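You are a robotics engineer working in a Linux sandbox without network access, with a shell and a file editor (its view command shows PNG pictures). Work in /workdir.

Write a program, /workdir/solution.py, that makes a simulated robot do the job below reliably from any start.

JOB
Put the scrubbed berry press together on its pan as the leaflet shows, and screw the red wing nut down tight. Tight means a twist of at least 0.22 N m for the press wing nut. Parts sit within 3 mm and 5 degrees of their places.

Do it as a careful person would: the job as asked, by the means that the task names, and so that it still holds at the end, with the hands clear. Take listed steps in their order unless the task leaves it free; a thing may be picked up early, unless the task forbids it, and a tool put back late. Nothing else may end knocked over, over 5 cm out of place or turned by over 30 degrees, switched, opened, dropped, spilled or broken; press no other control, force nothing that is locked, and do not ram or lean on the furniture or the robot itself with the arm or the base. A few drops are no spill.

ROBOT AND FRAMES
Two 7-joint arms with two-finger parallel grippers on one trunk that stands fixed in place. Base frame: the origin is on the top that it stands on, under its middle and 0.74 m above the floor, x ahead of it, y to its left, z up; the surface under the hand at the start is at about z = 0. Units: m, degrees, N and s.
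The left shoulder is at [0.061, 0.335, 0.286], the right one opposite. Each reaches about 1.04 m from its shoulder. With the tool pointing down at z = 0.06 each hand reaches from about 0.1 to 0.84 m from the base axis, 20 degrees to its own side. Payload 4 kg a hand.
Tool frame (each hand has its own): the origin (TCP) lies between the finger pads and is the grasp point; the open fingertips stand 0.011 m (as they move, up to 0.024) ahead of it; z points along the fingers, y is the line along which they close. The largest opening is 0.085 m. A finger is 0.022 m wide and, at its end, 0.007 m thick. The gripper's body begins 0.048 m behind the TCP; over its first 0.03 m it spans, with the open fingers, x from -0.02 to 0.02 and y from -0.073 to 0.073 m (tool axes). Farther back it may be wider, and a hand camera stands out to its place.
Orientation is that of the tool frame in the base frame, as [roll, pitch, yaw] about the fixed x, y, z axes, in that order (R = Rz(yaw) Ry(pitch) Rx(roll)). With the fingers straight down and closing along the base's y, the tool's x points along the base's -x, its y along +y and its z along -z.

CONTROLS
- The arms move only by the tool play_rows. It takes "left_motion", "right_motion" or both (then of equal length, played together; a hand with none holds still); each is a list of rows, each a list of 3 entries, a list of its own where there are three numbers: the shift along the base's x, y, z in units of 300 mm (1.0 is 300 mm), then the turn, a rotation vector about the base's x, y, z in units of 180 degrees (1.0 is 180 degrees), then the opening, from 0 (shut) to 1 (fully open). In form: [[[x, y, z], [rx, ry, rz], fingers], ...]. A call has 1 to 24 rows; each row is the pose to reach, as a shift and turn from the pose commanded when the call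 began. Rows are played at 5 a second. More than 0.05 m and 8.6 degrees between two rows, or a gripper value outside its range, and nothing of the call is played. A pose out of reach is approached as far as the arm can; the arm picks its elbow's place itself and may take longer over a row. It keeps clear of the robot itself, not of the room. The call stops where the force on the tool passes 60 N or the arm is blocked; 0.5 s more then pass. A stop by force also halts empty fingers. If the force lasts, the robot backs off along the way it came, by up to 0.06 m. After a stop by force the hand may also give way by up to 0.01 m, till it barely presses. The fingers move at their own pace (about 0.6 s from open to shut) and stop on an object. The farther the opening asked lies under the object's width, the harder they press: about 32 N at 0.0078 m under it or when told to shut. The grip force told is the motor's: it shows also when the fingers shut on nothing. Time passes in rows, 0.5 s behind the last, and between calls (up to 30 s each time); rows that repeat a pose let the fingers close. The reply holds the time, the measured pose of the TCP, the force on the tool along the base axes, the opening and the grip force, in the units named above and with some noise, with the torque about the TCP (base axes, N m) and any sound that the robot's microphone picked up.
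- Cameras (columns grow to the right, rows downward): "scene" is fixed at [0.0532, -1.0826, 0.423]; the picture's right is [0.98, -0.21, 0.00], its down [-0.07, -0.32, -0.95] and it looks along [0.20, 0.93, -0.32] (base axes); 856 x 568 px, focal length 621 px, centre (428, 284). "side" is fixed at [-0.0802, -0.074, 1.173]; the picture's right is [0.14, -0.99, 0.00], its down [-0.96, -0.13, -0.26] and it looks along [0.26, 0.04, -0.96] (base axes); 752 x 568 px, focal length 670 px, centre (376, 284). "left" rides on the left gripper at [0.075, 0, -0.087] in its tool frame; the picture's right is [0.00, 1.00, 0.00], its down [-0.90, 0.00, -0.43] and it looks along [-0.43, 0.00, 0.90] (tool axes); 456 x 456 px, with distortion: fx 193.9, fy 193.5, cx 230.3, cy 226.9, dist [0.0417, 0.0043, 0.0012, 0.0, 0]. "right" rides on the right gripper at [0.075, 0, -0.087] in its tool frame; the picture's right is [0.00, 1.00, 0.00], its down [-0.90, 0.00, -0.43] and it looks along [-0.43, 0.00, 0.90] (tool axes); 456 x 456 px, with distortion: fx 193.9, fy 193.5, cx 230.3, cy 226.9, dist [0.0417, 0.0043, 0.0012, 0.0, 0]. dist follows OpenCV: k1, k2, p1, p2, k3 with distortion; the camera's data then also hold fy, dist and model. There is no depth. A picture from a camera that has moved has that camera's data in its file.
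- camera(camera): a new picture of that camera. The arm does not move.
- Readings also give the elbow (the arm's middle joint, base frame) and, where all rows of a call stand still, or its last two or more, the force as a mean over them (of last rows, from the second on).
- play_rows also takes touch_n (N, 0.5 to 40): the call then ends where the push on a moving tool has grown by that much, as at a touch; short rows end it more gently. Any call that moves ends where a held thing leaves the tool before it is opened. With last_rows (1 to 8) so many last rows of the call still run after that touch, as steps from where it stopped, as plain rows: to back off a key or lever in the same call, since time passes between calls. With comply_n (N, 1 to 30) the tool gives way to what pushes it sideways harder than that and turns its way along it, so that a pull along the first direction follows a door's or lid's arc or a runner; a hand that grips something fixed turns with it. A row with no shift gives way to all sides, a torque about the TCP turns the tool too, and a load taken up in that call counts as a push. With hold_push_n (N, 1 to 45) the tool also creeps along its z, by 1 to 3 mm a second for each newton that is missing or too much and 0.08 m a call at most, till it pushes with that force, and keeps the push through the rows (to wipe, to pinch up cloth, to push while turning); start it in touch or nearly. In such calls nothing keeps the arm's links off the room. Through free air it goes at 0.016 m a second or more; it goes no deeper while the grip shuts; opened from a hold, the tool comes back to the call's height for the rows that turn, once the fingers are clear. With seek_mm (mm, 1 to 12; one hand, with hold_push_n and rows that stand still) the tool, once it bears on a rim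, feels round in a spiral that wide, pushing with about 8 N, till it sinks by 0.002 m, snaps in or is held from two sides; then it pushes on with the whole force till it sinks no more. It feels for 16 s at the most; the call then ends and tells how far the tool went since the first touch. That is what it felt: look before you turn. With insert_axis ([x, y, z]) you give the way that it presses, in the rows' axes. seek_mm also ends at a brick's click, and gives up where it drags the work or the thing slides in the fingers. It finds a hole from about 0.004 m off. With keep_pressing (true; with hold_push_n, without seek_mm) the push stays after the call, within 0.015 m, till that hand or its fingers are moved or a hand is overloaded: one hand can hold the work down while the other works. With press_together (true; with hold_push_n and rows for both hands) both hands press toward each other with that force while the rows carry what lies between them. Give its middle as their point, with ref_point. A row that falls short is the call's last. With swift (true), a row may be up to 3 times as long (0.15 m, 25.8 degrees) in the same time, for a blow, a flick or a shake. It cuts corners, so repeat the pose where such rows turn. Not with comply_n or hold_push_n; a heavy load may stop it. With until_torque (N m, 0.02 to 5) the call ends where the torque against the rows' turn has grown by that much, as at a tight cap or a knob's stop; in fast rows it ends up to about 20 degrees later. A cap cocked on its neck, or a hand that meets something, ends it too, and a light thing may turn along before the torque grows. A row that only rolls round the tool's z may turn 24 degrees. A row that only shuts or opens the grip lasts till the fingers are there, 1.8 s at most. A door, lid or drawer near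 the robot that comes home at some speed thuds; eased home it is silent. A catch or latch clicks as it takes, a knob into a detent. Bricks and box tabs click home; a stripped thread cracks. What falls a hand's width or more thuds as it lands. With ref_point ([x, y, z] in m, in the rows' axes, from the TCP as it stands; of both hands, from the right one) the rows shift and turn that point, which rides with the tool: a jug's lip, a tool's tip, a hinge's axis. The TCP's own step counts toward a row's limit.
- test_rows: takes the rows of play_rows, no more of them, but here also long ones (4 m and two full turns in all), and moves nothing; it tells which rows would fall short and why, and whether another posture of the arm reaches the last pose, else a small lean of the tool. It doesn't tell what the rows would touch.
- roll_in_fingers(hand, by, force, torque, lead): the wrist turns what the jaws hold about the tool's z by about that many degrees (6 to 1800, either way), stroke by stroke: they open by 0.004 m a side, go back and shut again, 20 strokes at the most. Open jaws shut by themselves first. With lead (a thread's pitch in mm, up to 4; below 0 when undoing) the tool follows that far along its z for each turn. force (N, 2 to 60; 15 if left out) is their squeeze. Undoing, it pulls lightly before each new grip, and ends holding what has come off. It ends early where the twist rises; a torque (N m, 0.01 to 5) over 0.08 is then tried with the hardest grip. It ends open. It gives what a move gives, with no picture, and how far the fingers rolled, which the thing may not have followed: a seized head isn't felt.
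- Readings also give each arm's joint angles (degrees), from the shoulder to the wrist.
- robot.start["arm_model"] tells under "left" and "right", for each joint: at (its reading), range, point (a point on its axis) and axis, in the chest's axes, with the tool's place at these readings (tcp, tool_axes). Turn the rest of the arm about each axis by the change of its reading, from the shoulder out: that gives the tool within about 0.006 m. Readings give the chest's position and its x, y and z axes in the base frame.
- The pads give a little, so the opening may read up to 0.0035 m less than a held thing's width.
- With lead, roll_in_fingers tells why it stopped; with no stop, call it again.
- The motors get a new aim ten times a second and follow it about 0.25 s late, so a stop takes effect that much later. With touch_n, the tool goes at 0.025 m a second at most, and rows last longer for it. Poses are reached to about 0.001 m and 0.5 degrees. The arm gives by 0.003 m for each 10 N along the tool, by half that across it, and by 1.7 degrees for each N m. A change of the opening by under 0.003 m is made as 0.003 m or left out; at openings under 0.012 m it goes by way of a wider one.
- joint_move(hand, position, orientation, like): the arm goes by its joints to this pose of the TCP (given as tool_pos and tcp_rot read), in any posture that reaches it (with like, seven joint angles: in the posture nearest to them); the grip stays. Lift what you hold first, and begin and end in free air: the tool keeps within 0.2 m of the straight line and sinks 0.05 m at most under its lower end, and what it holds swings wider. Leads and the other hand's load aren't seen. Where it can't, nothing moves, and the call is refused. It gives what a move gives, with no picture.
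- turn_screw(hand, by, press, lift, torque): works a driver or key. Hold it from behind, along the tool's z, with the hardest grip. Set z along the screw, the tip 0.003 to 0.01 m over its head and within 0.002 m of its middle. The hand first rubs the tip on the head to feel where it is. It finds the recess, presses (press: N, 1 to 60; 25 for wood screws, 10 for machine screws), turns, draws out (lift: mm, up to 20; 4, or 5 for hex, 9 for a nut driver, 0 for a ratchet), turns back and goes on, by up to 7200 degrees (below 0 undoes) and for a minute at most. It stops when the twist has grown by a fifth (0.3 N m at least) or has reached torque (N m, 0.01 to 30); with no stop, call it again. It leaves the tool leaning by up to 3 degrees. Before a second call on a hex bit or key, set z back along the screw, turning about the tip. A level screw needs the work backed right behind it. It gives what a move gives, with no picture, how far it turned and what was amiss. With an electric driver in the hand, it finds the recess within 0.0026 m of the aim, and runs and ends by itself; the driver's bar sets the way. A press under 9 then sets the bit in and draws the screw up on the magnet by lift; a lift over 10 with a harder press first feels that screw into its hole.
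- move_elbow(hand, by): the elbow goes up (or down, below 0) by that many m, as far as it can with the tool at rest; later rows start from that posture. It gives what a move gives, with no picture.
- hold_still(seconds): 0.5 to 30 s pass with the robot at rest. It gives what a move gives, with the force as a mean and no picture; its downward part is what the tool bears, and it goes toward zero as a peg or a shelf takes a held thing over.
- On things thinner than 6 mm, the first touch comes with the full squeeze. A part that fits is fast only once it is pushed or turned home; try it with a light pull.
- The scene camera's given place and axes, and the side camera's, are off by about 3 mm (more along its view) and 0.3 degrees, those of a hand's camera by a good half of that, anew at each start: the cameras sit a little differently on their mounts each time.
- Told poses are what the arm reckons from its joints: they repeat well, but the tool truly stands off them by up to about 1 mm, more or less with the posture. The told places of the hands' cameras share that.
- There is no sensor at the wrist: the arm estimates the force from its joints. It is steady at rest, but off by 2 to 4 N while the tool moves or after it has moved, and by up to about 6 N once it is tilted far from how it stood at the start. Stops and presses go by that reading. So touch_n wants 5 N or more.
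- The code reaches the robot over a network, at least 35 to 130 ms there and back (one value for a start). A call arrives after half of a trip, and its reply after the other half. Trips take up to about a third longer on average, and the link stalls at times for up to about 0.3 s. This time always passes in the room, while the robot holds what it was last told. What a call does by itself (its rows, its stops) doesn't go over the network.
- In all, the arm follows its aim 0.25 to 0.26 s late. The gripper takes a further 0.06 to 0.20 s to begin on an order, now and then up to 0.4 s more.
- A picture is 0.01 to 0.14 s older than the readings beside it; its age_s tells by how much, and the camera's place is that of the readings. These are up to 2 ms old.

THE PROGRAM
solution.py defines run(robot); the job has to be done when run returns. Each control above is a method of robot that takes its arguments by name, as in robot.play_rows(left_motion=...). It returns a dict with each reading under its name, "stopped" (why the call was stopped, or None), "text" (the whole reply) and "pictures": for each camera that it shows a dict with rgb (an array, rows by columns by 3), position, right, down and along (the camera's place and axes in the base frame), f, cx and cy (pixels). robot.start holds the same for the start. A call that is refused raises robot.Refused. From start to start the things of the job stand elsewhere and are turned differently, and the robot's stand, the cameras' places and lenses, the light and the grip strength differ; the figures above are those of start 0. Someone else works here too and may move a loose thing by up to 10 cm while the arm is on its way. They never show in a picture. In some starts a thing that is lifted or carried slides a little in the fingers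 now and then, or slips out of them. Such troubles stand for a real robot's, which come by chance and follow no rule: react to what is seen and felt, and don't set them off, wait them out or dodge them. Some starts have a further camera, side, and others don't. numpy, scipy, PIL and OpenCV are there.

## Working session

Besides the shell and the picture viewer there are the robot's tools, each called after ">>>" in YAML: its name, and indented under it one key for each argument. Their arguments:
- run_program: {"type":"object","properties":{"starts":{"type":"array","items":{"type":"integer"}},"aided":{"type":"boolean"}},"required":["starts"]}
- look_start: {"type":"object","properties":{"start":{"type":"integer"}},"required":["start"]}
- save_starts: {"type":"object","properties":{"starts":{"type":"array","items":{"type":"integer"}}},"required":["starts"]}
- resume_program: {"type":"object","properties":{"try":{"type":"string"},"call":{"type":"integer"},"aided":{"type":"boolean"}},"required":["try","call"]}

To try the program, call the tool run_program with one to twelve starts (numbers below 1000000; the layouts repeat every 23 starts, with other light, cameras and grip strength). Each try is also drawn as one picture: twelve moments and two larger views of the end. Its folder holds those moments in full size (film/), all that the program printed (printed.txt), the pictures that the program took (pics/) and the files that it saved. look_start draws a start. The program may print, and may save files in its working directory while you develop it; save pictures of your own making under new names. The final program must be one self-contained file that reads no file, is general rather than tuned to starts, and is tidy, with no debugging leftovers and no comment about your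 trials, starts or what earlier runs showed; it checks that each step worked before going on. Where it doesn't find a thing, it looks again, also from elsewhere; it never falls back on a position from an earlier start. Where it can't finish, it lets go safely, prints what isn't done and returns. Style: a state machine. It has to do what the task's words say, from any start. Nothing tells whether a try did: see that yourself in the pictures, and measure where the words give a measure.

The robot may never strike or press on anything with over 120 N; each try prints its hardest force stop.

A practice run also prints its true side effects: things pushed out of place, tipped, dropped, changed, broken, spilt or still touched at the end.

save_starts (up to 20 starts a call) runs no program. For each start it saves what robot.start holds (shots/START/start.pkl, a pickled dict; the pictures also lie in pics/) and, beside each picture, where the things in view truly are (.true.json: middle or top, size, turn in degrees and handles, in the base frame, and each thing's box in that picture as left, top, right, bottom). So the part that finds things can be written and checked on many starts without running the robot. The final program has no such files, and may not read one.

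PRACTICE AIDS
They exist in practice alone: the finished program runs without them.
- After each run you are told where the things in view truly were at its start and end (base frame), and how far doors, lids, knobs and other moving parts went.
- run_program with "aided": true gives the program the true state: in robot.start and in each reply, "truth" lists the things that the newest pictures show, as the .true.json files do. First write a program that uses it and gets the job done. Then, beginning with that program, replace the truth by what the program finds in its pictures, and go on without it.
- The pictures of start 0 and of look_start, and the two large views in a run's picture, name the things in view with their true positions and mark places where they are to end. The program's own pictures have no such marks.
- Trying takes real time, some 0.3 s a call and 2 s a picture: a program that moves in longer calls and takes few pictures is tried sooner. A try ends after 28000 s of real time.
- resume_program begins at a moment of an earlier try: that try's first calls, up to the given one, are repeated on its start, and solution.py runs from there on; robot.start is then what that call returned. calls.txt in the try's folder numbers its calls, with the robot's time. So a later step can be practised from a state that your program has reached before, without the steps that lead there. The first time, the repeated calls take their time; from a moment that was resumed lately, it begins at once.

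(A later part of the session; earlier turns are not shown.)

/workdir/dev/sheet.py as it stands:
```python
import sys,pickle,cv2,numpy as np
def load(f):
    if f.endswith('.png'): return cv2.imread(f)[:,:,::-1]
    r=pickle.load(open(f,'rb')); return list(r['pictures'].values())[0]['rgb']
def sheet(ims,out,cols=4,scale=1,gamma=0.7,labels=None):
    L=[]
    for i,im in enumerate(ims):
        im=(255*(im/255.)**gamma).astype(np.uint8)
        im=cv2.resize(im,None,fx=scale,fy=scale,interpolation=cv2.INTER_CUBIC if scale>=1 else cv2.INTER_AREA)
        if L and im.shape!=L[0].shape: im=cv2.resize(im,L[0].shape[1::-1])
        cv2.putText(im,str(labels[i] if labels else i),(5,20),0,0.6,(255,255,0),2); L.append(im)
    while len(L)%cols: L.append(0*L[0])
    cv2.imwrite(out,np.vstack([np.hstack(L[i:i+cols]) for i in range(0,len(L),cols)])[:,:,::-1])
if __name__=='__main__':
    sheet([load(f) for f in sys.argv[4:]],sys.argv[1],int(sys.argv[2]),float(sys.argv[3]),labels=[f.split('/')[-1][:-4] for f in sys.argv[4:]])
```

```bash
cd /workdir && sed -n 261,660p src/j_job.py
```

```text
        """Corrects the part's place by the views; tells whether the last of them shows it there.

        A stave has little outline against the others, so it is placed by the rack that it stands in.
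        """
        others = self.world.occluders(part)
        if part.kind is STRAINER and not part.upright:
            wall, _ = sieve_wall(views[:1], part.middle, others)
            return wall is not None and length((wall - apply(part.pose, SIEVE_MIDDLE))[:2]) < 0.008
        if part in self.racked():
            self.sight_rack(views)
            found = part
        elif part.leaning:
            found = refined(part, views, (0.001,) * 3 + (1,) * 3, others)
        else:
            found = relocated(part, views, others, turning=3 * bool(part.kind.period or not part.upright))
        seen = support(found, views[-1:], others)[0] > part.kind.sure
        if seen:
            part.pose = found.pose
        return seen

    def sight_pushed(self, views):
        """Corrects the places of standing parts that the views show a short way off: a falling part may push them."""
        for part in self.parts:
            near, others = nearest_views(part.middle, views), self.world.occluders(part)
            loose = part in self.world.things and not part.seat and part.upright and part.kind not in (STAVE, STRAINER)
            if loose and len(near) > 1 and support(part, near, others)[0] < part.kind.sure - 0.1:
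                found = relocated(part, near, others, turning=3 * bool(part.kind.period), within=0.03)
                if support(found, near, others)[0] > part.kind.sure + 0.1:
                    part.pose = found.pose

    def pan_in(self, views, *held):
        """The pan as these views show it, which share their errors with all else that is measured in them."""
        spread = 0.0005, 0.0005, 0.0003, 0, 0, 0.1
        return refined(self.pans[self.active], views, spread, (*self.world.things, *held), reaches=(2.5, 2))

    def measure(self):
        """Takes the held part's place in the hand from a picture; gives the pan as the same picture shows it.

        A part that was picked up toppled may also sit turned between the pads.
        """
        task = self.task
        view = task.arm.look()
        held = slid(Body(task.part.shape, view.tool @ inverse(task.hold)), view)
        if not task.part.upright:
            held = swung(held, view, apply(view.tool, (0, 0, fingertip(task.grip.width) - 0.005)))
        task.hold = inverse(held.pose) @ view.tool
        return self.pan_in([view], held)

    def is_seated(self, part, seat, views):
        """Whether the part has the seat's pose, with a margin for what a picture can't tell."""
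        errors = difference(part.pose @ part.kind.turns, self.pan_in(views).pose @ seat.pose)
        turned = length(errors[:, 3:5] if seat.any_turn or not part.kind.period else errors[:, 3:]).min()
        return length(errors[0, :3]) < 0.0022 and turned < 4

    # ------------------------------------------------------------ the states that find things

    def locate_pan(self):
        """Finds the pan, from where the hands are or else from higher up."""
        if self.setbacks:
            for arm in self.arms:
                roll = 60 * np.sign(arm.posture[6])
                arm.go(shift(z=min(0.05, 0.5 - arm.height)) @ arm.aim @ turn("z", roll))
                self.views.append(arm.look())
        pan = find_pan(self.views)
        if not pan:
            raise Setback("the pan was not found")
        self.world, self.views, self.setbacks = World(self.arms, pan), [], 0
        return self.survey

    def survey(self):
        """Measures the pan with each hand's camera, and takes pictures of the whole bench."""
        world, pan_views = self.world, []
        centre = world.pan.pose[:3, 3]
        self.park(self.arms[1])
        for arm in self.arms:
            outward, near = heading(centre - arm.kinematics.shoulder) + 13 * self.setbacks * (-1) ** self.setbacks, []
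            for swing, tilt, height in ((-110, 0, 0.33), (-40, 15, 0.4), (40, 0, 0.33), (110, 15, 0.4)):
                azimuth = outward + swing * arm.side
                eye = centre + apply(turn("z", azimuth), (0 if tilt else 0.06, 0, height))
                near += self.look_from([arm], eye, azimuth + np.array([-10, 0, 10]), [tilt])
            if len(near) < 3:
                raise Setback("the pan could not be seen from enough sides")
            self.pans[arm] = calibrate(arm.lens, world.pan, near)
            pan_views += near
            self.views += near + self.look_over_side(arm)
        turned = turn_to_outlet(self.pans[arm], pan_views)
        if turned is None:
            raise Setback("the pan's outlet was not found")
        self.pans = {arm: Body(PAN, pan.pose @ turned) for arm, pan in self.pans.items()}
        world.pan, self.setbacks = self.pans[arm], 0
        return self.take_stock

    def take_stock(self):
        """Finds the leaflet, the rack and the loose parts in the pictures, after a setback in more of them."""
        world = self.world
        for arm in self.arms[::-1] if self.setbacks else ():
            self.views += self.look_over_side(arm)
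        world.things, parts = [], []
        leaflet = find_leaflet(self.views, world.pan)
        if leaflet:
            world.furniture[-1] = leaflet
        elif self.setbacks < 2:
            raise Setback("the leaflet was not found")
        for kind in (FULL_RACK, PRESS_PLATE, NUT, COLLAR, SPACER, HOOP, DRAIN_PLATE, STRAINER):
            count = max(1, sum(seat.kind is kind for seat in SEATS))
            found = candidates(kind, self.views, *world.bench, world.occluders(), count)
            if len(found) < count:
                raise Setback(f"the {kind.name} was not found")
            if kind is FULL_RACK:
                self.rack = Body(RACK, found[0].pose)
                parts += [Part(STAVE.shape, self.rack.pose @ slot, STAVE) for slot in SLOTS]
            else:
                parts += [Part(kind.shape, body.pose, kind) for body in found]
            world.things = [self.rack] + parts
        self.parts, self.views, self.setbacks = parts, [], 0
        return self.choose

    def other_place(self, arms, views):
        """Where to look for the lost part next: in turns where the whole bench looks most like it, and where it was."""
        task = self.task
        task.searched.append(task.foot)
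        if len(task.searched) % 3 == 0:
            return task.searched[0]
        views = views + [view for arm in arms for view in self.look_over_side(arm)]
        query = task.part.kind, views, *self.world.bench, self.world.occluders()
        places = [body.middle for body in candidates(*query, 1)]
        places += [cell for _, cell in itertools.islice(patches(*query, lying=task.part.kind is STRAINER), 6)]
        return next((place for place in places if length(place - task.searched).min() > 0.03), task.part.pose[:3, 3])

    def fallen_strainer(self, arms, views):
        """The strainer if a near look shows it on its side where the views have something like it, else None."""
        others = self.world.occluders()
        _, spot = next(patches(STRAINER, views, self.task.foot, 0.16, others, lying=True), (0, self.task.foot))
        near = self.look_about(arms, spot, 0.03, 0.18)
        return lying_strainer(near, spot, others) if near else None

    def search(self):
        """Looks for a part that may not be where it was thought to be: first nearby, then all over the bench."""
        task, part, kind, world = self.task, self.task.part, self.task.part.kind, self.world
        if part in world.things:
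            world.things.remove(part)
        arms, others = sorted(self.arms, key=lambda arm: arm is not task.arm), world.occluders()
        views = self.look_about(arms, task.foot, 0.1, 0.35)
        self.sight_pushed(views)
        found, in_slots = candidates(kind, views, task.foot, 0.16, others, 1), []
        if len(views) > 1:
            found.append(relocated(Body(part.shape, part.pose), views, others, 3 * bool(kind.period), 0.006))
        if kind is NUT:
            found += candidates(kind, views, task.foot, 0.16, others, 1, lying=True)
        if len(views) > 1 and kind is STAVE:
            self.sight_rack(views)
            found += toppled(kind, views, task.foot, others)
            in_slots = [refined(Body(part.shape, slot @ lean), views, (0.0005, 0.0005, 0, 0.5, 0.5, 0.5), others, (2,))
                        for stave, slot in zip(self.racked(), self.rack.pose @ SLOTS) for lean in LEANS if not stave]
        fallen = kind is STRAINER and self.fallen_strainer(arms, views)
        body = fallen or likeliest(kind, found, views, others, in_slots)
        if not body:
            task.foot = self.other_place(arms, views)
            raise Setback(f"the {kind.name} was not found")
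        part.pose = body.pose
        world.things.append(part)
        if kind is STAVE:
            self.sight_rack(views)
        if task.seat in SEATS[:-1] and self.is_seated(part, task.seat, views):
            part.seat, self.setbacks = task.seat, 0
        return self.choose

    # ------------------------------------------------------------ the states that move a part

    def choose(self):
        """Plans the trip that fills the next seat, or else one that prepares for it.

        A part that leans goes first, since it may lean on the others.
        """
        if not self.open_seats:
            return self.finish
        seat = self.open_seats[0]
        loose = [part for part in self.parts if part.kind is seat.kind and not part.seat]
        leaning = [part for part in loose if part.leaning and part not in self.racked()]
        task = self.task_for(leaning, seat) or self.task_for(loose, seat) or self.clearing_task(loose[0], seat)
        if not task:
            raise Setback(f"no grip on the {seat.kind.name}")
        self.task = task
        if task.seat is not seat:
            self.setbacks += 1
            self.mishaps[task.part, task.arm, task.grip] += 1
        return self.approach

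    def approach(self):
        """Brings the open fingers about the part, looking at it on the way."""
        part, arm, way = self.task.part, self.task.arm, self.task.way
        self.travel(arm, way.top)
        hold, rise, views = inverse(part.pose) @ way.end, max(0.06, LOOK_HEIGHT - way.end[2, 3]), []
        arm.grip = FULL_OPENING
        arm.go(*way.between(1, rise), pause=1)
        for lower in (0.045, 0.0, 0.0):
            views.append(arm.look())
            if not self.sight(part, views):
                raise Setback(f"the {part.kind.name} is not where it was")
            if part.kind is HOOP and len(views) == 1:
                part.pose = turned_to_lugs(part, views, self.world.occluders(part))
            if length(difference(part.pose @ hold, way.end)[3:]) > 20:
                self.retreat()
                self.setbacks += 1
                return self.choose
            way.end, arm.grip = part.pose @ hold, self.task.grip.width + self.task.grip.play
            if rise > lower and arm.feel(way.at(rise), *way.between(rise, lower)):
                raise Setback(f"the hand met something on its way to the {part.kind.name}")
            rise = lower
        if length(way.end[:3, 3] - arm.pose[:3, 3]) > 0.001:
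            arm.aim = arm.pose
            arm.go(way.end, pause=1)
        return self.grasp

    def grasp(self):
        """Grips the part and lifts it. The pads square it up, save for shifts along them and a turn between them."""
        task, arm = self.task, self.task.arm
        arm.set_opening(0)
        if not task.gripped:
            raise Setback(f"the {task.part.kind.name} is not between the fingers")
        error = difference(inverse(task.way.end) @ arm.pose, np.eye(4)) * [1, 0, 1, 0, 1, 0]
        task.hold = inverse(task.part.pose) @ task.way.end @ nudged(np.eye(4), error)
        self.world.things.remove(task.part)
        arm.go(*task.way.between(0, 0.04), stride=0.01)
        arm.go(*task.way.between(0.04, 1))
        return self.carry

    def carry(self):
        """Brings the held part to just over its guide and lines it up."""
        task, arm, seat = self.task, self.task.arm, self.task.seat
        way = self.way_to_seat(arm, seat, task.grip, task.hold, arm.posture)
        if not way:
            raise Setback(f"no way to the seat of the {seat.kind.name}")
        task.way = way
        self.travel(arm, way.top, np.vstack([hand_spheres(task.grip.width), task.part.spheres(task.hold)]))
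        turned = heading((inverse(self.world.pan.pose @ seat.pose) @ way.end @ inverse(task.hold))[:2, 0])
        entry = seat.entry - seat.pose[2, 3]
        arm.go(way.at(entry + 0.04), pause=1)
        for rise in (entry + 0.018, entry + 0.008):
            way.end = self.measure().pose @ seat.pose @ turn("z", turned) @ task.hold
            arm.settle(way.at(rise), inverse(task.hold)[:3, 3])
        return self.insert

    def insert(self):
        """Lowers the part until it rests on its seat. Where it catches on a rim, it is tried a little to the side."""
        task, arm, way = self.task, self.task.arm, self.task.way
        place, entry = way.end @ inverse(task.hold), task.seat.entry - task.seat.pose[2, 3]
        for probe in apply(turn("z", heading(way.end[:2, 1]) + 90), PROBES):
            if probe.any():
                way.end = shift(*probe) @ place @ task.hold
                arm.rise_to(way.end[2, 3] + entry + 0.005)
                arm.settle(way.at(entry + 0.005), inverse(task.hold)[:3, 3])
            arm.sink_to(way.end[2, 3] + entry - 0.006, stride=0.0015)
            if task.rise < entry - 0.004:
                arm.sink_to(way.end[2, 3] - 0.004)
            if task.rise > task.seat.short + SEATED_WITHIN:
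                self.measure()
                way.end = shift(*probe) @ place @ task.hold
            if task.rise <= task.seat.short + SEATED_WITHIN:
                task.part.pose, task.hold = way.end @ inverse(task.hold), None
                task.foot = task.part.pose[:3, 3]
                self.world.things.append(task.part)
                return self.screw if task.seat is SEATS[-1] else self.release
        raise Setback(f"the {task.part.kind.name} did not go home")

    def release(self):
        task, arm = self.task, self.task.arm
        arm.set_opening(task.grip.width + RELEASE_PLAY)
        arm.go(Way(arm.aim, skew=True).at(0.04), stride=0.01)
        arm.grip = min(task.grip.width + 0.03, FULL_OPENING)
        arm.go(shift(z=0.03) @ arm.aim, pause=1)
        return self.check

    def check(self):
        """Makes sure from a picture that the part has stayed where it was put."""
        task = self.task
        views = [task.arm.look()]
        seen = self.sight(task.part, views)
        task.arm.go(task.way.at(1))
        if task.seat not in SEATS:
            return self.choose if seen and not task.part.leaning else self.search
        if not seen or not self.is_seated(task.part, task.seat, views):
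            raise Setback(f"the {task.part.kind.name} is not seen in its place")
        task.part.seat, self.setbacks = task.seat, 0
        return self.choose

    # ------------------------------------------------------------ the states that screw the nut down

    def screw(self):
        """Turns the nut by its hub for as far as the wrist can roll, or till it runs snug."""
        task, arm = self.task, self.task.arm
        task.strokes, task.torque = task.strokes + 1, 0.0
        if task.strokes > MOST_STROKES:
            raise Setback("the wing nut does not go down")
        stroke = max(arm.wrist_turn + 140, 0)
        if arm.twist(task.part.pose, -stroke, 4, hold_push_n=4, until_torque=SNUG_TORQUE):
            task.torque = SNUG_TORQUE
        return self.inspect_nut

    def tighten(self):
        """The hub would slip between the pads, so the fingers stay just clear of it and drive the wings."""
        task, arm = self.task, self.task.arm
        task.torque = 0.0
        if arm.twist(task.part.pose, -70, 1, until_torque=TIGHT_TORQUE + 0.05) and abs(arm.torque[2]) > TIGHT_TORQUE:
            task.torque = abs(arm.torque[2])
        return self.inspect_nut

    def inspect_nut(self):
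        """Lifts the hand off the nut and looks how that stands. A torque counts only once the nut is down."""
        task, arm, nut = self.task, self.task.arm, self.task.part
        arm.set_opening(task.grip.width + task.grip.play)
        arm.rise_to(task.way.end[2, 3] + 0.042)
        views, others, bottom = [arm.look()], self.world.occluders(nut), task.seat.pose[2, 3]
        poses = [shift(*nut.pose[:2, 3], bottom + 0.006) @ turn("z", angle) for angle in range(0, NUT.period, 5)]
        found = best_placement(nut.shape, poses, (0, 0.008), 0.002, views, others, turn("x", 90)[:3, :3])
        found = refined(found, views, (0, 0, 0.003, 0, 0, 3), others)
        if support(found, views, others)[0] < NUT.sure:
            arm.twist(nut.pose, -30 * np.sign(arm.wrist_turn), 7)
            raise Setback("the wing nut is not seen on the spindle")
        nut.pose = found.pose
        if nut.pose[2, 3] > bottom + SEATED_WITHIN:
            task.torque = 0.0
        if task.torque < TIGHT_TORQUE:
            return self.regrip
        nut.seat = task.seat
        arm.rise_to(HOVER)
        return self.choose

    def regrip(self):
        """Rolls the wrist back and brings the fingers about the nut's hub again."""
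        task, arm, nut = self.task, self.task.arm, self.task.part
        back = 70 - arm.wrist_turn
        back += wrapped(heading(nut.pose[:2, 0]) - heading(arm.pose[:2, 0]) - back, NUT.period)
        arm.twist(nut.pose, back, 7)
        goal = min(nut.pose @ NUT.turns @ NUT.grips[0].pose, key=lambda pose: length(difference(pose, arm.pose)[3:]))
        if arm.feel(shift(z=0.025) @ goal, goal):
            raise Setback("the hand met something on its way to the wing nut")
        arm.set_opening(task.grip.width + 0.004 if task.torque else 0)
        return self.tighten if task.torque else self.screw

    # ------------------------------------------------------------ the states for trouble, and the last ones

    def holds_part(self):
        return bool(self.task) and self.task.hold is not None and self.task.gripped

    def recover(self):
        """Takes the hand up into free air, and goes on from what it still holds."""
        task, arm = self.task, self.task.arm
        if task.strokes:
            return self.inspect_nut
        task.setbacks += 1
        self.mishaps[task.part, arm, task.grip] += 1
        if self.holds_part():
            self.retreat()
            return self.put_aside if task.setbacks > 1 else self.carry
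        if task.hold is not None:
            task.foot = (arm.pose @ inverse(task.hold))[:3, 3]
            task.part.pose, task.hold = task.way.end @ inverse(task.hold), None
        if arm.grip == 0:
            arm.set_opening(task.grip.width + RELEASE_PLAY)
        self.retreat()
        return self.choose if task.part.seat else self.search

    def put_aside(self):
        """Sends the held part to a free place instead of its seat."""
        task = self.task
        for seats in (self.standing_room(task.part), self.lying_room(task.part)):
            ways = [(self.way_to_seat(task.arm, seat, task.grip, task.hold, task.arm.posture), seat)
                    for seat in seats if not np.allclose(seat.pose, task.seat.pose)]
            ways = [(way.cost, seat) for way, seat in ways if way]
            if ways:
                task.seat = min(ways, key=first)[1]
                break
        return self.carry

    def finish(self):
        """Sets down what the hand may still hold, clears the hand away and tells how things stand."""
        with suppress(Setback):
            if self.holds_part():
                self.retreat()
                self.put_aside()
                self.carry()
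        with suppress(Setback):
            if self.holds_part():
                self.task.arm.sink_to(0.02)
            if self.active:
                self.active.set_opening(self.active.opening + RELEASE_PLAY)
                self.active.rise_to(HOVER)
                self.park(self.active)
        left = Counter(seat.kind.name for seat in self.open_seats)
        if left:
            print("Not done. Not in place: " + ", ".join(f"{count} x {name}" for name, count in left.items()) + ".")
        else:
            print(f"The press is put together. Its wing nut is down and took {self.task.torque:.2f} N m.")


def run(robot):
    Job(robot).run()
```

```bash
cd /workdir/dev && cat t63.py fake.py ed.py common.py | head -220; cat hook.py; ls ../runs | tail -40
```

```text
"""the nut's plan in real snapshots"""
from plan_all import *
for run in sys.argv[1:]:
    S=[s for s in snaps(run) if s['what']=='choose' and sum(p[2] is not None for p in s['parts'])==16]
    j=restore(run,S[0]['n'],'choose') if S else restore(run,40,'choose')
    if not S: fill(j,16)
    line=run+' '
    for k in range(4):
        if not j.open_seats: break
        line+=step(j)
    print(line,flush=True)
"""A kinematic stand-in for dry runs of the planning code."""
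from common import *
class Fake:
    class Refused(Exception): pass
    def __init__(s,start):
        s.start=start; s.v=dict(start); s.k={h:Kinematics(start,h) for h in('left','right')}; s.n=0
    def setq(s,h,q):
        T=s.k[h].pose(q); s.v[h+'_joint angles']=np.degrees(q).tolist(); s.v[h+'_tool_pos']=T[:3,3].tolist(); s.v[h+'_tcp_rot']=Rotation.from_matrix(T[:3,:3]).as_euler('xyz',degrees=True).tolist()
    def joint_move(s,hand,position,orientation,like):
        s.n+=1; s.setq(hand,np.radians(like)); print('  jm',hand,np.round(like),np.round(position,3)); return dict(s.v)
    def camera(s,camera): return {'pictures':{camera:s.start['pictures'][camera]}}
def snaps(run):
    out=[]
    with open(f'/workdir/runs/{run}/snap.pkl','rb') as f:
        while True:
            try: s=pickle.load(f)
            except (EOFError,pickle.UnpicklingError): return out
            if s: out.append(s)
_R={}
def recs(run):
    if run not in _R: _R.clear(); _R[run]=records('/workdir/runs/'+run)
    return _R[run]
def restore(run,n,what=None):
    """the job as it was at the last snapshot up to call n"""
    s=[s for s in snaps(run) if s['n']<=n and what in(None,s['what'])][-1]; f=Fake(recs(run)[0][2]); j=Job(f)
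    for a,q,(m,c),o in zip(j.arms,s['q'],s['lens'],s['opening']): f.setq(a.hand,q); a.lens.mount,a.lens.cast=m,c; f.v[a.hand+'_gripper_width']=o
    j.readings.values.update(f.v)
    j.world=w=World(j.arms,Body(PAN,s['pan'])); j.pans={a:Body(PAN,p) for a,p in zip(j.arms,s['pans'])}
    if s['leaf'] is not None: w.furniture[-1]=Body(LEAFLET,s['leaf'])
    j.rack=Body(RACK,s['rack']); j.parts=[Part(KINDS[k].shape,p,KINDS[k],None if i is None else SEATS[i]) for k,p,i,_ in s['parts']]
    w.things=[j.rack]+[p for p,x in zip(j.parts,s['parts']) if x[3]]; j.active=None if s['active'] is None else j.arms[s['active']]; j.setbacks=s['setbacks']; t=s['task']
    if t:
        p=j.parts[t['part']]; seat=next((x for x in SEATS if np.allclose(x.pose,t['seat']) and x.kind is p.kind),None) or Seat(p.kind,t['seat'],0)
        j.task=Task(p,seat,j.arms[t['arm']],Grip(*t['grip'],.02),Way(t['end'],t['course'],t['hold'] is None,0,t['top']),t['foot'],t['hold'])
    j.snap=s; j.run_name=run
    return j
def views_of(j,a,b):
    R=recs(j.run_name); V=[]; last=R[0][2]
    for i,(n,kw,r) in enumerate(R[:b+1]):
        if isinstance(r,dict) and 'left_tool_pos' in r: last=r
        if n=='camera' and i>=a:
            h=kw['camera']; arm=j.arms[h=='right']; v=View(r['pictures'][h],arm.lens,toolpose(last,h),min(.085,last[h+'_gripper_width'])); v.n=i; v.truth=r.get('truth') or []; V.append(v)
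    return V
def staves_only():
    Job.open_seats=property(lambda s:[seat for seat in SEATS[6:14] if not any(p.seat is seat for p in s.parts)])
def sub(f,a,b):
    f='/workdir/src/'+f; s=open(f).read(); assert s.count(a)==1,(f,a,s.count(a)); open(f,'w').write(s.replace(a,b))
def between(f,a,b,new):
    f='/workdir/src/'+f; s=open(f).read(); i=s.index(a); j=s.index(b,i) if b else len(s); open(f,'w').write(s[:i]+new+s[j:])
import sys,pickle,glob,json,time,os
sys.path.insert(0,'/workdir/dev')
exec(''.join(open(f).read() for f in sorted(glob.glob('/workdir/src/*.py'))),globals())
from sheet import sheet
from geo import ld,plane,ortho,onz
np.set_printoptions(precision=4,suppress=True,linewidth=200)
def overlay(view,bodies,scale=3,crop=None,others=(),col=(0,255,255)):
    im=cv2.resize(np.clip(view.image,0,255).astype(np.uint8),None,fx=scale,fy=scale,interpolation=cv2.INTER_CUBIC)
    m=cv2.resize(view.clear,None,fx=scale,fy=scale)<0.5; im[m,2]=np.minimum(255,im[m,2].astype(int)+40)
    for b in bodies:
        e=b.visible_edges(view,[o for o in others if o is not b])
        for u in view.project(apply(b.pose,e[:,:3])): cv2.circle(im,tuple(((u+.5)*scale-.5).round().astype(int).tolist()),1 if scale>2 else 0,col,-1)
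    if crop:
        c=(view.project(bodies[0].middle)*scale).astype(int); h=crop*scale//2
        im=np.pad(im,((2*h,2*h),(2*h,2*h),(0,0))); c=np.clip(c,-h,456*scale+h)+2*h; im=im[c[1]-h:c[1]+h,c[0]-h:c[0]+h]
    return im
def records(run):
    out=[]
    with open(f'{run}/log.pkl','rb') as f:
        while True:
            try: out.append(pickle.load(f))
            except (EOFError,pickle.UnpicklingError): return out
def survey_data(run):
    """calibrated views of a survey run (x2)"""
    R=records(run); st=R[0][2]
    class Rb: start=st
    rd=Readings(Rb); arms={h:Arm(rd,h) for h in('left','right')}
    fv=[a.first_view for a in arms.values()]
    for v in fv: learn_cast(v)
    pan=find_pan(fv); V={h:[] for h in arms}
    last=st
    for n,kw,r in R[1:]:
        if 'left_tool_pos' in r: last=r
        if n=='camera': V[kw['camera']].append(View(r['pictures'][kw['camera']],arms[kw['camera']].lens,toolpose(last,kw['camera']),0.085))
    P=[calibrate(arms[h].lens,pan,V[h][:4]) for h in arms]
    s=int(run.split('start')[-1])
    tr=json.load(open(f'/workdir/shots/{s%23}/pics/000_left.true.json'))['things']
    return arms,P,V,tr
SURVEYS=sorted(glob.glob('/workdir/runs/009_*')+glob.glob('/workdir/runs/010_*'),key=lambda r:int(r.split('start')[-1]))
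KIND={'outlet strainer':STRAINER,'drain plate':DRAIN_PLATE,'wooden press plate':PRESS_PLATE,'spacer block':SPACER,'thrust collar':COLLAR,'oak stave':STAVE,'basket hoop':HOOP} if 'STRAINER' in globals() else {}
def true_body(t):
    return Body(KIND[t['name']].shape,shift(t['centre'][0],t['centre'][1],t['foot_top_z'][0])@turn('z',t['yaw']))
def toolpose(r,h):
    T=shift(*r[h+'_tool_pos']); T[:3,:3]=Rotation.from_euler('xyz',r[h+'_tcp_rot'],degrees=True).as_matrix(); return T
def job_views(run,cal={'left':None,'right':None}):
    """all views of a job run, with calibrated lenses: arms, pans, [(call index, hand, view, last readings)]"""
    R=[r for r in records(run) if r[0]!='note']; st=R[0][2]
    class Rb: start=st
    rd=Readings(Rb); arms={h:Arm(rd,h) for h in('left','right')}
    fv=[a.first_view for a in arms.values()]
    for v in fv: learn_cast(v)
    pan=find_pan(fv); V=[]; last=st
    for i,(n,kw,r) in enumerate(R):
        if isinstance(r,dict) and 'left_tool_pos' in r: last=r
        if n=='camera':
            h=kw['camera']; V.append((i,h,View(r['pictures'][h],arms[h].lens,toolpose(last,h),min(.085,last[h+'_gripper_width'])),{**last,'truth':r.get('truth')}))
    P={h:calibrate(arms[h].lens,pan,[v for _,g,v,_ in V if g==h][:4]) for h in arms}
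    return arms,P,V
KINDS={s.kind.name:s.kind for s in SEATS}
def cases(what,kind=None,runs='*'):
    for f in sorted(glob.glob(f'/workdir/v/cases_{runs}.pkl')):
        for c in pickle.load(open(f,'rb')):
            if c['what']==what and kind in(None,c['kind']):
                p,m,cast,tool,op=c['raw']; c['view']=View(p,Lens(m,cast),tool,op); c['id']=f"{f.split('cases_')[1][:-4].replace('_start','/')}@{c['i']}"
                c['others']=[Body(PAN,c['pan']),Body(RACK,c['rack'])]+[Body(KINDS[k].shape,p) for k,p,_ in c['things']]
                yield c
def err(c,body,within=0.03):
    T=[t for t in c['truth'] or () if KIND[t['name']].name==c['kind']]
    if not T: return None
    t=min(T,key=lambda t:length(np.array(t['centre'])-body.middle)); e=body.middle-t['centre']
    return (e,t['tilt']) if length(e)<within else None
def survey(run):
    D=pickle.load(open(f'/workdir/v/survey_{run}.pkl','rb'))
    return [View(p,Lens(m,c),t,o) for p,m,c,t,o in D['views']],Body(PAN,D['pan']),D['truth']
def search_cases(pat='*'):
    for f in sorted(glob.glob(f'/workdir/v/search_{pat}.pkl')):
        for c in pickle.load(open(f,'rb')):
            c['truth']=[t for v in c['views'] for t in v[1] or ()]
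            c['views']=[View(p,Lens(m,ca),t,o) for (p,m,ca,t,o),_,_ in c['views']]
            c['others']=[Body(PAN,c['pan']),Body(TRUNK,np.eye(4)),Body(RACK,c['rack']),Body(LEAFLET,c['leaf'])]+[Body(KINDS[k].shape,p) for k,p in c['things']]
            c['id']=f"{c['run'].split('/')[-1]}@{c['i']}"; K=KINDS[c['kind']]
            T=[t for t in c['truth'] if t['name'] in KIND and KIND[t['name']] is K and all(length(o.middle-t['centre'])>0.008 for o in c['others'][4:])]
            c['true']=T[-1] if T else None
            yield c


# ---- dev hook
import pickle as _pickle, time as _time, traceback as _tb
np.set_printoptions(precision=4, suppress=True, linewidth=220)
_L = {'r': {}, 'n': 0, 'sup': None}
def _wrap(owner, name, after=None, before=None):
    f = owner[name] if isinstance(owner, dict) else getattr(owner, name, None)
    if f is None: return
    def g(*a, **k):
        b = before(*a, **k) if before else None
        out = f(*a, **k)
        if after: after(b, out, *a, **k)
        return out
    g.__name__ = name
    if isinstance(owner, dict): owner[name] = g
    else: setattr(owner, name, g)
def _mm(v): return np.round(np.array(v) * 1e3, 1).tolist()
def _truth(body):
    T = _L['r'].get('truth')
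    if not T: return None
    t = min(T, key=lambda t: length(np.array(t['centre']) - body.middle))
    return t if length(np.array(t['centre']) - body.middle) < 0.03 else None
def _err(body, R=np.eye(3)):
    t = _truth(body)
    return ('err', _mm((body.middle - t['centre']) @ R), 'tilt', t['tilt']) if t else ()
def _sight(b, out, job, part, *a, **k):
    print('@%d sight' % _L['n'], part.kind.name, out, np.round(_L['sup'], 2).tolist(), _mm((part.pose - b)[:2, 3]), *_err(part, part.pose[:3, :3] if part.kind is STAVE else np.eye(3)))
def _inhand(b, out, body, view, *a, **k):
    print('@%d inhand' % _L['n'], _mm((body.pose - out.pose)[2, 3]), *_err(out, np.column_stack([unit(view.tool[:3, 0] * [1, 1, 0]), view.tool[:3, 1], UP])))
def _measure(b, out, job):
    print('      pan', _mm((out.pose - job.pans[job.task.arm].pose)[:3, 3]))
def _choose(b, out, job):
    t = job.task
    if t and out and out.__name__ == 'approach':
        print('@%d CHOOSE' % _L['n'], t.part.kind.name, SEATS.index(t.seat) if t.seat in SEATS else 'ASIDE', t.arm.hand, 'grip', (t.part.kind.grips + t.part.kind.spare_grips + t.part.kind.lying_grips).index(t.grip), 'course', t.way.course[0, 0], 'tilt', round(angle_between(t.part.pose[:3, 2], UP)), 'to tilt', round(angle_between(t.seat.pose[:3, 2], UP)), 'cost', round(t.way.cost, 1), _mm(t.part.pose[:2, 3]), 'cpu', round(_time.process_time()))
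def _nut(b, out, job):
    t = job.task
    print('@%d nut' % _L['n'], t.strokes, 'torque', t.torque, 'z', _mm(t.part.pose[2, 3] - t.seat.pose[2, 3]), 'lag', round(wrapped(heading(t.part.pose[:2, 0]) - heading(t.arm.pose[:2, 0]), 180)), np.round(_L['sup'], 2).tolist(), 'q7', round(np.degrees(t.arm.posture[6])))
def _release(job):
    print('@%d release' % _L['n'], job.task.part.kind.name, 'off', _mm(job.task.arm.pose[:3, 3] - job.task.way.end[:3, 3]))
def _cands(b, out, kind, *a, **k):
    print('@%d found' % _L['n'], kind.name, [np.round(c.pose[:2, 3], 3).tolist() for c in out])
def _search(b, out, job):
    p = job.task.part
    print('@%d search' % _L['n'], p.kind.name, _mm(p.middle), 'tilt', round(angle_between(p.pose[:3, 2], UP)), *_err(p))
def _likeliest(b, out, kind, bodies, views, others, fav=()):
    print('@%d likeliest' % _L['n'], sorted({(round(float(s), 2), n, round(angle_between(b.pose[:3, 2], UP))) for b in [*bodies, *fav] for s, n in [support(b, views, others)]})[::-1][:5])
def _swung(b, out, body, view, *a):
    print('@%d swung' % _L['n'], np.round(difference(out.pose, body.pose).reshape(2, 3) @ view.tool[:3, :3] * [[1e3], [1]], 1).ravel().tolist(), 'sup', round(support(out, [view])[0], 2), 'tilt', round(angle_between(out.pose[:3, 2], UP), 1), *_err(out))
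def _rise(arm, h, *a, **k):
    if h < 0.3 and _tb.extract_stack()[-3].name == 'insert': print('@%d PROBE' % _L['n'], round(arm.height, 4))
def _snapshot(job, what, n):
    w, t = job.world, job.task
    if not w or not job.parts: return None
    return dict(what=what, n=n, parts=[(p.kind.name, p.pose.copy(), SEATS.index(p.seat) if p.seat else None, p in w.things) for p in job.parts],
                rack=job.rack.pose.copy(), pan=w.pan.pose, pans=[job.pans[a].pose for a in job.arms], leaf=w.furniture[-1].pose if w.furniture[-1].shape is LEAFLET else None,
                lens=[(a.lens.mount, a.lens.cast) for a in job.arms], q=[a.posture for a in job.arms], opening=[a.opening for a in job.arms], active=job.active and job.arms.index(job.active), setbacks=job.setbacks,
                task=t and dict(part=job.parts.index(t.part), arm=job.arms.index(t.arm), foot=t.foot.copy(), seat=t.seat.pose, grip=(t.grip.pose, t.grip.width), end=t.way.end, course=t.way.course, top=t.way.top, hold=t.hold))
def _snap(what):
    def before(job):
        with open('snap.pkl', 'ab') as f: _pickle.dump(_snapshot(job, what, _L['n']), f)
    return before
if 'Job' in globals():
    for _w in ('choose', 'search', 'approach', 'carry'): _wrap(Job, _w, None, _snap(_w))
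    _wrap(globals(), 'support', lambda b, out, *a, **k: _L.update(sup=out))
    _wrap(Job, 'search', _search); _wrap(globals(), 'likeliest', _likeliest); _wrap(globals(), 'swung', _swung)
    _wrap(globals(), 'slid', _inhand); _wrap(globals(), 'candidates', _cands)
    _wrap(Job, 'sight', _sight, lambda job, part, *a, **k: part.pose.copy()); _wrap(Job, 'measure', _measure); _wrap(Job, 'choose', _choose)
    _wrap(Job, 'inspect_nut', _nut); _wrap(Job, 'release', None, _release); _wrap(Arm, 'rise_to', None, _rise)
class _Logged:
    def __init__(s, robot):
        s.robot, s.start, s.Refused, s.n = robot, robot.start, robot.Refused, 0
        s.f = open('log.pkl', 'wb'); _pickle.dump(('start', {}, robot.start), s.f); s.t0 = _time.time()
    def __getattr__(s, name):
        def call(**kw):
            s.n += 1; t = _time.time()
            try:
                r = getattr(s.robot, name)(**kw)
            except s.robot.Refused as e:
                _pickle.dump((name, kw, str(e)), s.f); print('   #%d' % s.n, name, 'REFUSED', e); raise
            _pickle.dump((name, kw, r), s.f); s.f.flush(); _L['r'] = r; _L['n'] = s.n
            h = kw.get('hand') or kw.get('camera') or ('left' if 'left_motion' in kw else 'right')
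            o = {k: v for k, v in kw.items() if not k.endswith('motion') and k not in ('hand', 'position', 'orientation')}
            if 'like' in o: o['like'] = np.round(o['like']).astype(int).tolist()
            if h + '_tool_pos' in r:
                known = set(s.start) | {'truth'}
                extra = {k: v for k, v in r.items() if k not in known and 'mean' not in k and 'joints allow' not in k}
                print('   #%d %.1fs(%d)' % (s.n, r['time_s'], _time.time() - s.t0), name[:5], h[0], len(kw.get(h + '_motion', '')), o or '', r[h + '_tool_pos'], r[h + '_tcp_rot'], 'F', r[h + '_wrist_force'], 'T', r[h + '_ft_torque'],
                      'w', r[h + '_gripper_width'], r[h + '_grip_force'], 'q', np.round(r[h + '_joint angles']).astype(int).tolist(), r['stopped'] or '', extra or '', list(r['pictures']) or '')
            else:
                print('   #%d' % s.n, name, o, '' if name == 'camera' else r['text'][:300])
            return r
        return call
_run = run
def run(robot):
    try:
        _run(_Logged(robot))
    except Exception:
        print(_tb.format_exc())
    print('cpu', _time.process_time())
    print('\n' * 3000)
022_start11
022_start13
022_start14
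022_start20
022_start22
022_start3
022_start5
022_start9
023_start0
023_start14
023_start19
023_start2
023_start30
023_start35
023_start6
023_start8
024_start0
024_start12
024_start19
024_start35
024_start6
024_start8
025_start0
025_start12
025_start19
025_start35
025_start6
025_start8
026_start37
026_start38
026_start39
026_start40
026_start41
026_start42
026_start43
026_start44
026_start45
026_start46
026_start47
026_start48
```

```bash
cd /workdir/dev && cat plan_all.py t59.py pic.py ev.sh; du -sh ../runs; df -h /workdir | tail -1
```

```text
"""dry planning over the layouts"""
from fake import *
import io,contextlib
def setup(s):
    st=pickle.load(open(f'/workdir/shots/{s}/start.pkl','rb')); f=Fake(st)
    j=Job(f); views=[a.first_view for a in j.arms]
    for v in views: learn_cast(v)
    j.world=w=World(j.arms,find_pan(views)); lf=find_leaflet(views,w.pan)
    w.furniture[-1:]=[lf] if lf else []
    tr=json.load(open(f'/workdir/shots/{s}/pics/000_left.true.json'))['things']
    j.parts=[Part(KIND[t['name']].shape,true_body(t).pose,KIND[t['name']]) for t in tr]
    S=[p for p in j.parts if p.kind is STAVE]; p=S[0].pose.copy(); p[:3,3]=np.mean([b.pose[:3,3] for b in S],0)*[1,1,0]; j.rack=Body(RACK,p)
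    w.things+=j.parts+[j.rack]
    with contextlib.redirect_stdout(io.StringIO()): j.park(j.arms[1]); j.park(j.arms[0])
    return j
def step(j):
    w=j.world; seat=j.open_seats[0]; t0=time.time()
    with contextlib.redirect_stdout(io.StringIO()):
        try:
            j.choose(); t=j.task; part,arm=t.part,t.arm; j.travel(arm,t.way.top); hold=inverse(part.pose)@t.way.end
            w.things.remove(part); back=j.way_to_seat(arm,t.seat,t.grip,hold,arm.posture); j.travel(arm,back.top,np.vstack([hand_spheres(t.grip.width),part.spheres(hold)])); w.things.append(part)
            k=part.kind; tilt=round(angle_between(part.pose[:3,2],UP))
            part.pose=back.end@inverse(hold)
            if t.seat is seat: part.seat=seat
            if k is NUT and part.leaning: part.pose=shift(*part.pose[:2,3])@turn('z',heading(part.pose[:2,0]))
            return f'{k.name[:3]}{"/%d"%tilt if tilt else ""}:{t.way.cost:.1f}{arm.hand[0]}{(k.grips+k.spare_grips+k.lying_grips).index(t.grip)}{"" if not t.way.course.any() else "f" if t.way.course is FLAT else "s"}{"" if t.seat is seat else "[ASIDE]" if part.upright else "[LAY]"}{"(%ds)"%(time.time()-t0) if time.time()-t0>8 else ""} '
        except Setback as e:
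            part=next(p for p in j.parts if p.kind is seat.kind and not p.seat); part.seat=seat; part.pose=w.pan.pose@seat.pose
            return f'[{e}] '
def fill(j,n):
    for seat in SEATS[:n]:
        p=next((p for p in j.parts if p.kind is seat.kind and not p.seat),None) or Part(seat.kind.shape,None,seat.kind)
        if p not in j.parts: j.parts.append(p); j.world.things.append(p)
        p.seat=seat; p.pose=j.world.pan.pose@seat.pose
if __name__=='__main__':
  for s in map(int,sys.argv[1:]):
    j=setup(s); line=f'{s} '; t0=time.time()
    for n in range(24):
        if j.open_seats[0].kind is NUT: break
        line+=step(j)
    print(line,round(time.time()-t0),flush=True)
"""Monte-Carlo: standing nut plans"""
from plan_all import *
for s in map(int,sys.argv[1:]):
    rng=np.random.default_rng(s); j0=None
    for rep in range(6):
        j=setup(s); fill(j,16); p=Part(NUT.shape,None,NUT); c=j.world.pan.pose[:3,3]
        while True:
            p.pose=shift(*(c+apply(turn('z',rng.uniform(0,360)),(rng.uniform(.13,.24),0,0))))@turn('z',rng.uniform(0,360))
            if min(o.distance(p.points).min() for o in j.world.occluders(p))>0.012: break
        j.parts.append(p); j.world.things.append(p)
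        line=f'{s} {(p.middle-c)[:2].round(2)} {round(heading(p.pose[:2,0]))} '
        for k in range(5):
            if p.seat: break
            line+=step(j)
        print(line,flush=True)
"""pic.py RUN COLS SCALE CALL|A-B... [RUN CALL...] -> v/o.png: the pictures of those calls"""
import sys,pickle
sys.path.insert(0,'/workdir/dev')
from sheet import sheet
jobs=[[sys.argv[1],[]]]
for a in sys.argv[4:]:
    if '_' in a: jobs.append([a,[]])
    else: b=list(map(int,a.split('-'))); jobs[-1][1]+=range(b[0],b[-1]+1)
ims=[];lab=[]
for run,want in jobs:
  with open(f'/workdir/runs/{run}/log.pkl','rb') as f:
    for i in range(max(want)+1):
        n,k,r=pickle.load(f)
        if i in want and n=='camera': ims.append(r['pictures'][k['camera']]['rgb']); lab.append(i)
sheet(ims,'/workdir/v/o.png',int(sys.argv[2]),float(sys.argv[3]),labels=lab)
#!/bin/bash
# ev.sh RUN [N] -> events of a run
grep -E 'DROP|CHOOSE|Setback|search|likeliest|swung|PROBE|False|done|together|Error|File| nut ' runs/$1/printed.txt | grep -v '^   #' | grep -v 'dropped on purpose' | sed -e 's/stopped in row . (.* hand): //' -e 's/; the commanded.*//' -e 's/ cpu.*//' | cut -c1-150 | uniq -c | sed 's/^ *1 //' | head -${2:-70}
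5.1G	../runs
/dev/vda        252G  6.9G   75G   9% /
```

>>> look_start:
  start: 37

```text
time_s: 0.0
left_tool_pos: [0.4374, 0.1442, 0.3357]
left_tcp_rot: [-179.9, 0.0, 180.0]
left_wrist_force: [0.0, 0.0, 0.0]
left_ft_torque: [0.0, 0.0, 0.0]
left_gripper_width: 0.0852
left_grip_force: 0.2
left_joint angles: [1.8, 18.3, -34.1, 82.6, 10.1, 82.2, 144.2]
left_elbow: [0.1888, 0.3332, 0.6868]
right_tool_pos: [0.3253, -0.1887, 0.4308]
right_tcp_rot: [180.0, 0.0, 180.0]
right_wrist_force: [0.0, 0.0, 0.0]
right_ft_torque: [0.0, 0.0, 0.0]
right_gripper_width: 0.0852
right_grip_force: 0.1
right_joint angles: [31.6, -1.7, 3.7, 85.6, 0.1, 96.2, 152.1]
right_elbow: [0.0519, -0.3409, 0.7061]
chest position: [-0.0001, 0.0, 0.286]
chest axes: [[1.0, 0.0, 0.0], [0.0, 1.0, 0.0], [0.0, 0.0, 1.0]]
pictures: runs/027_start37/pics/000_scene.png, runs/027_start37/pics/000_right.png, runs/027_start37/pics/000_left.png, runs/027_start37/pics/000_side.png
```

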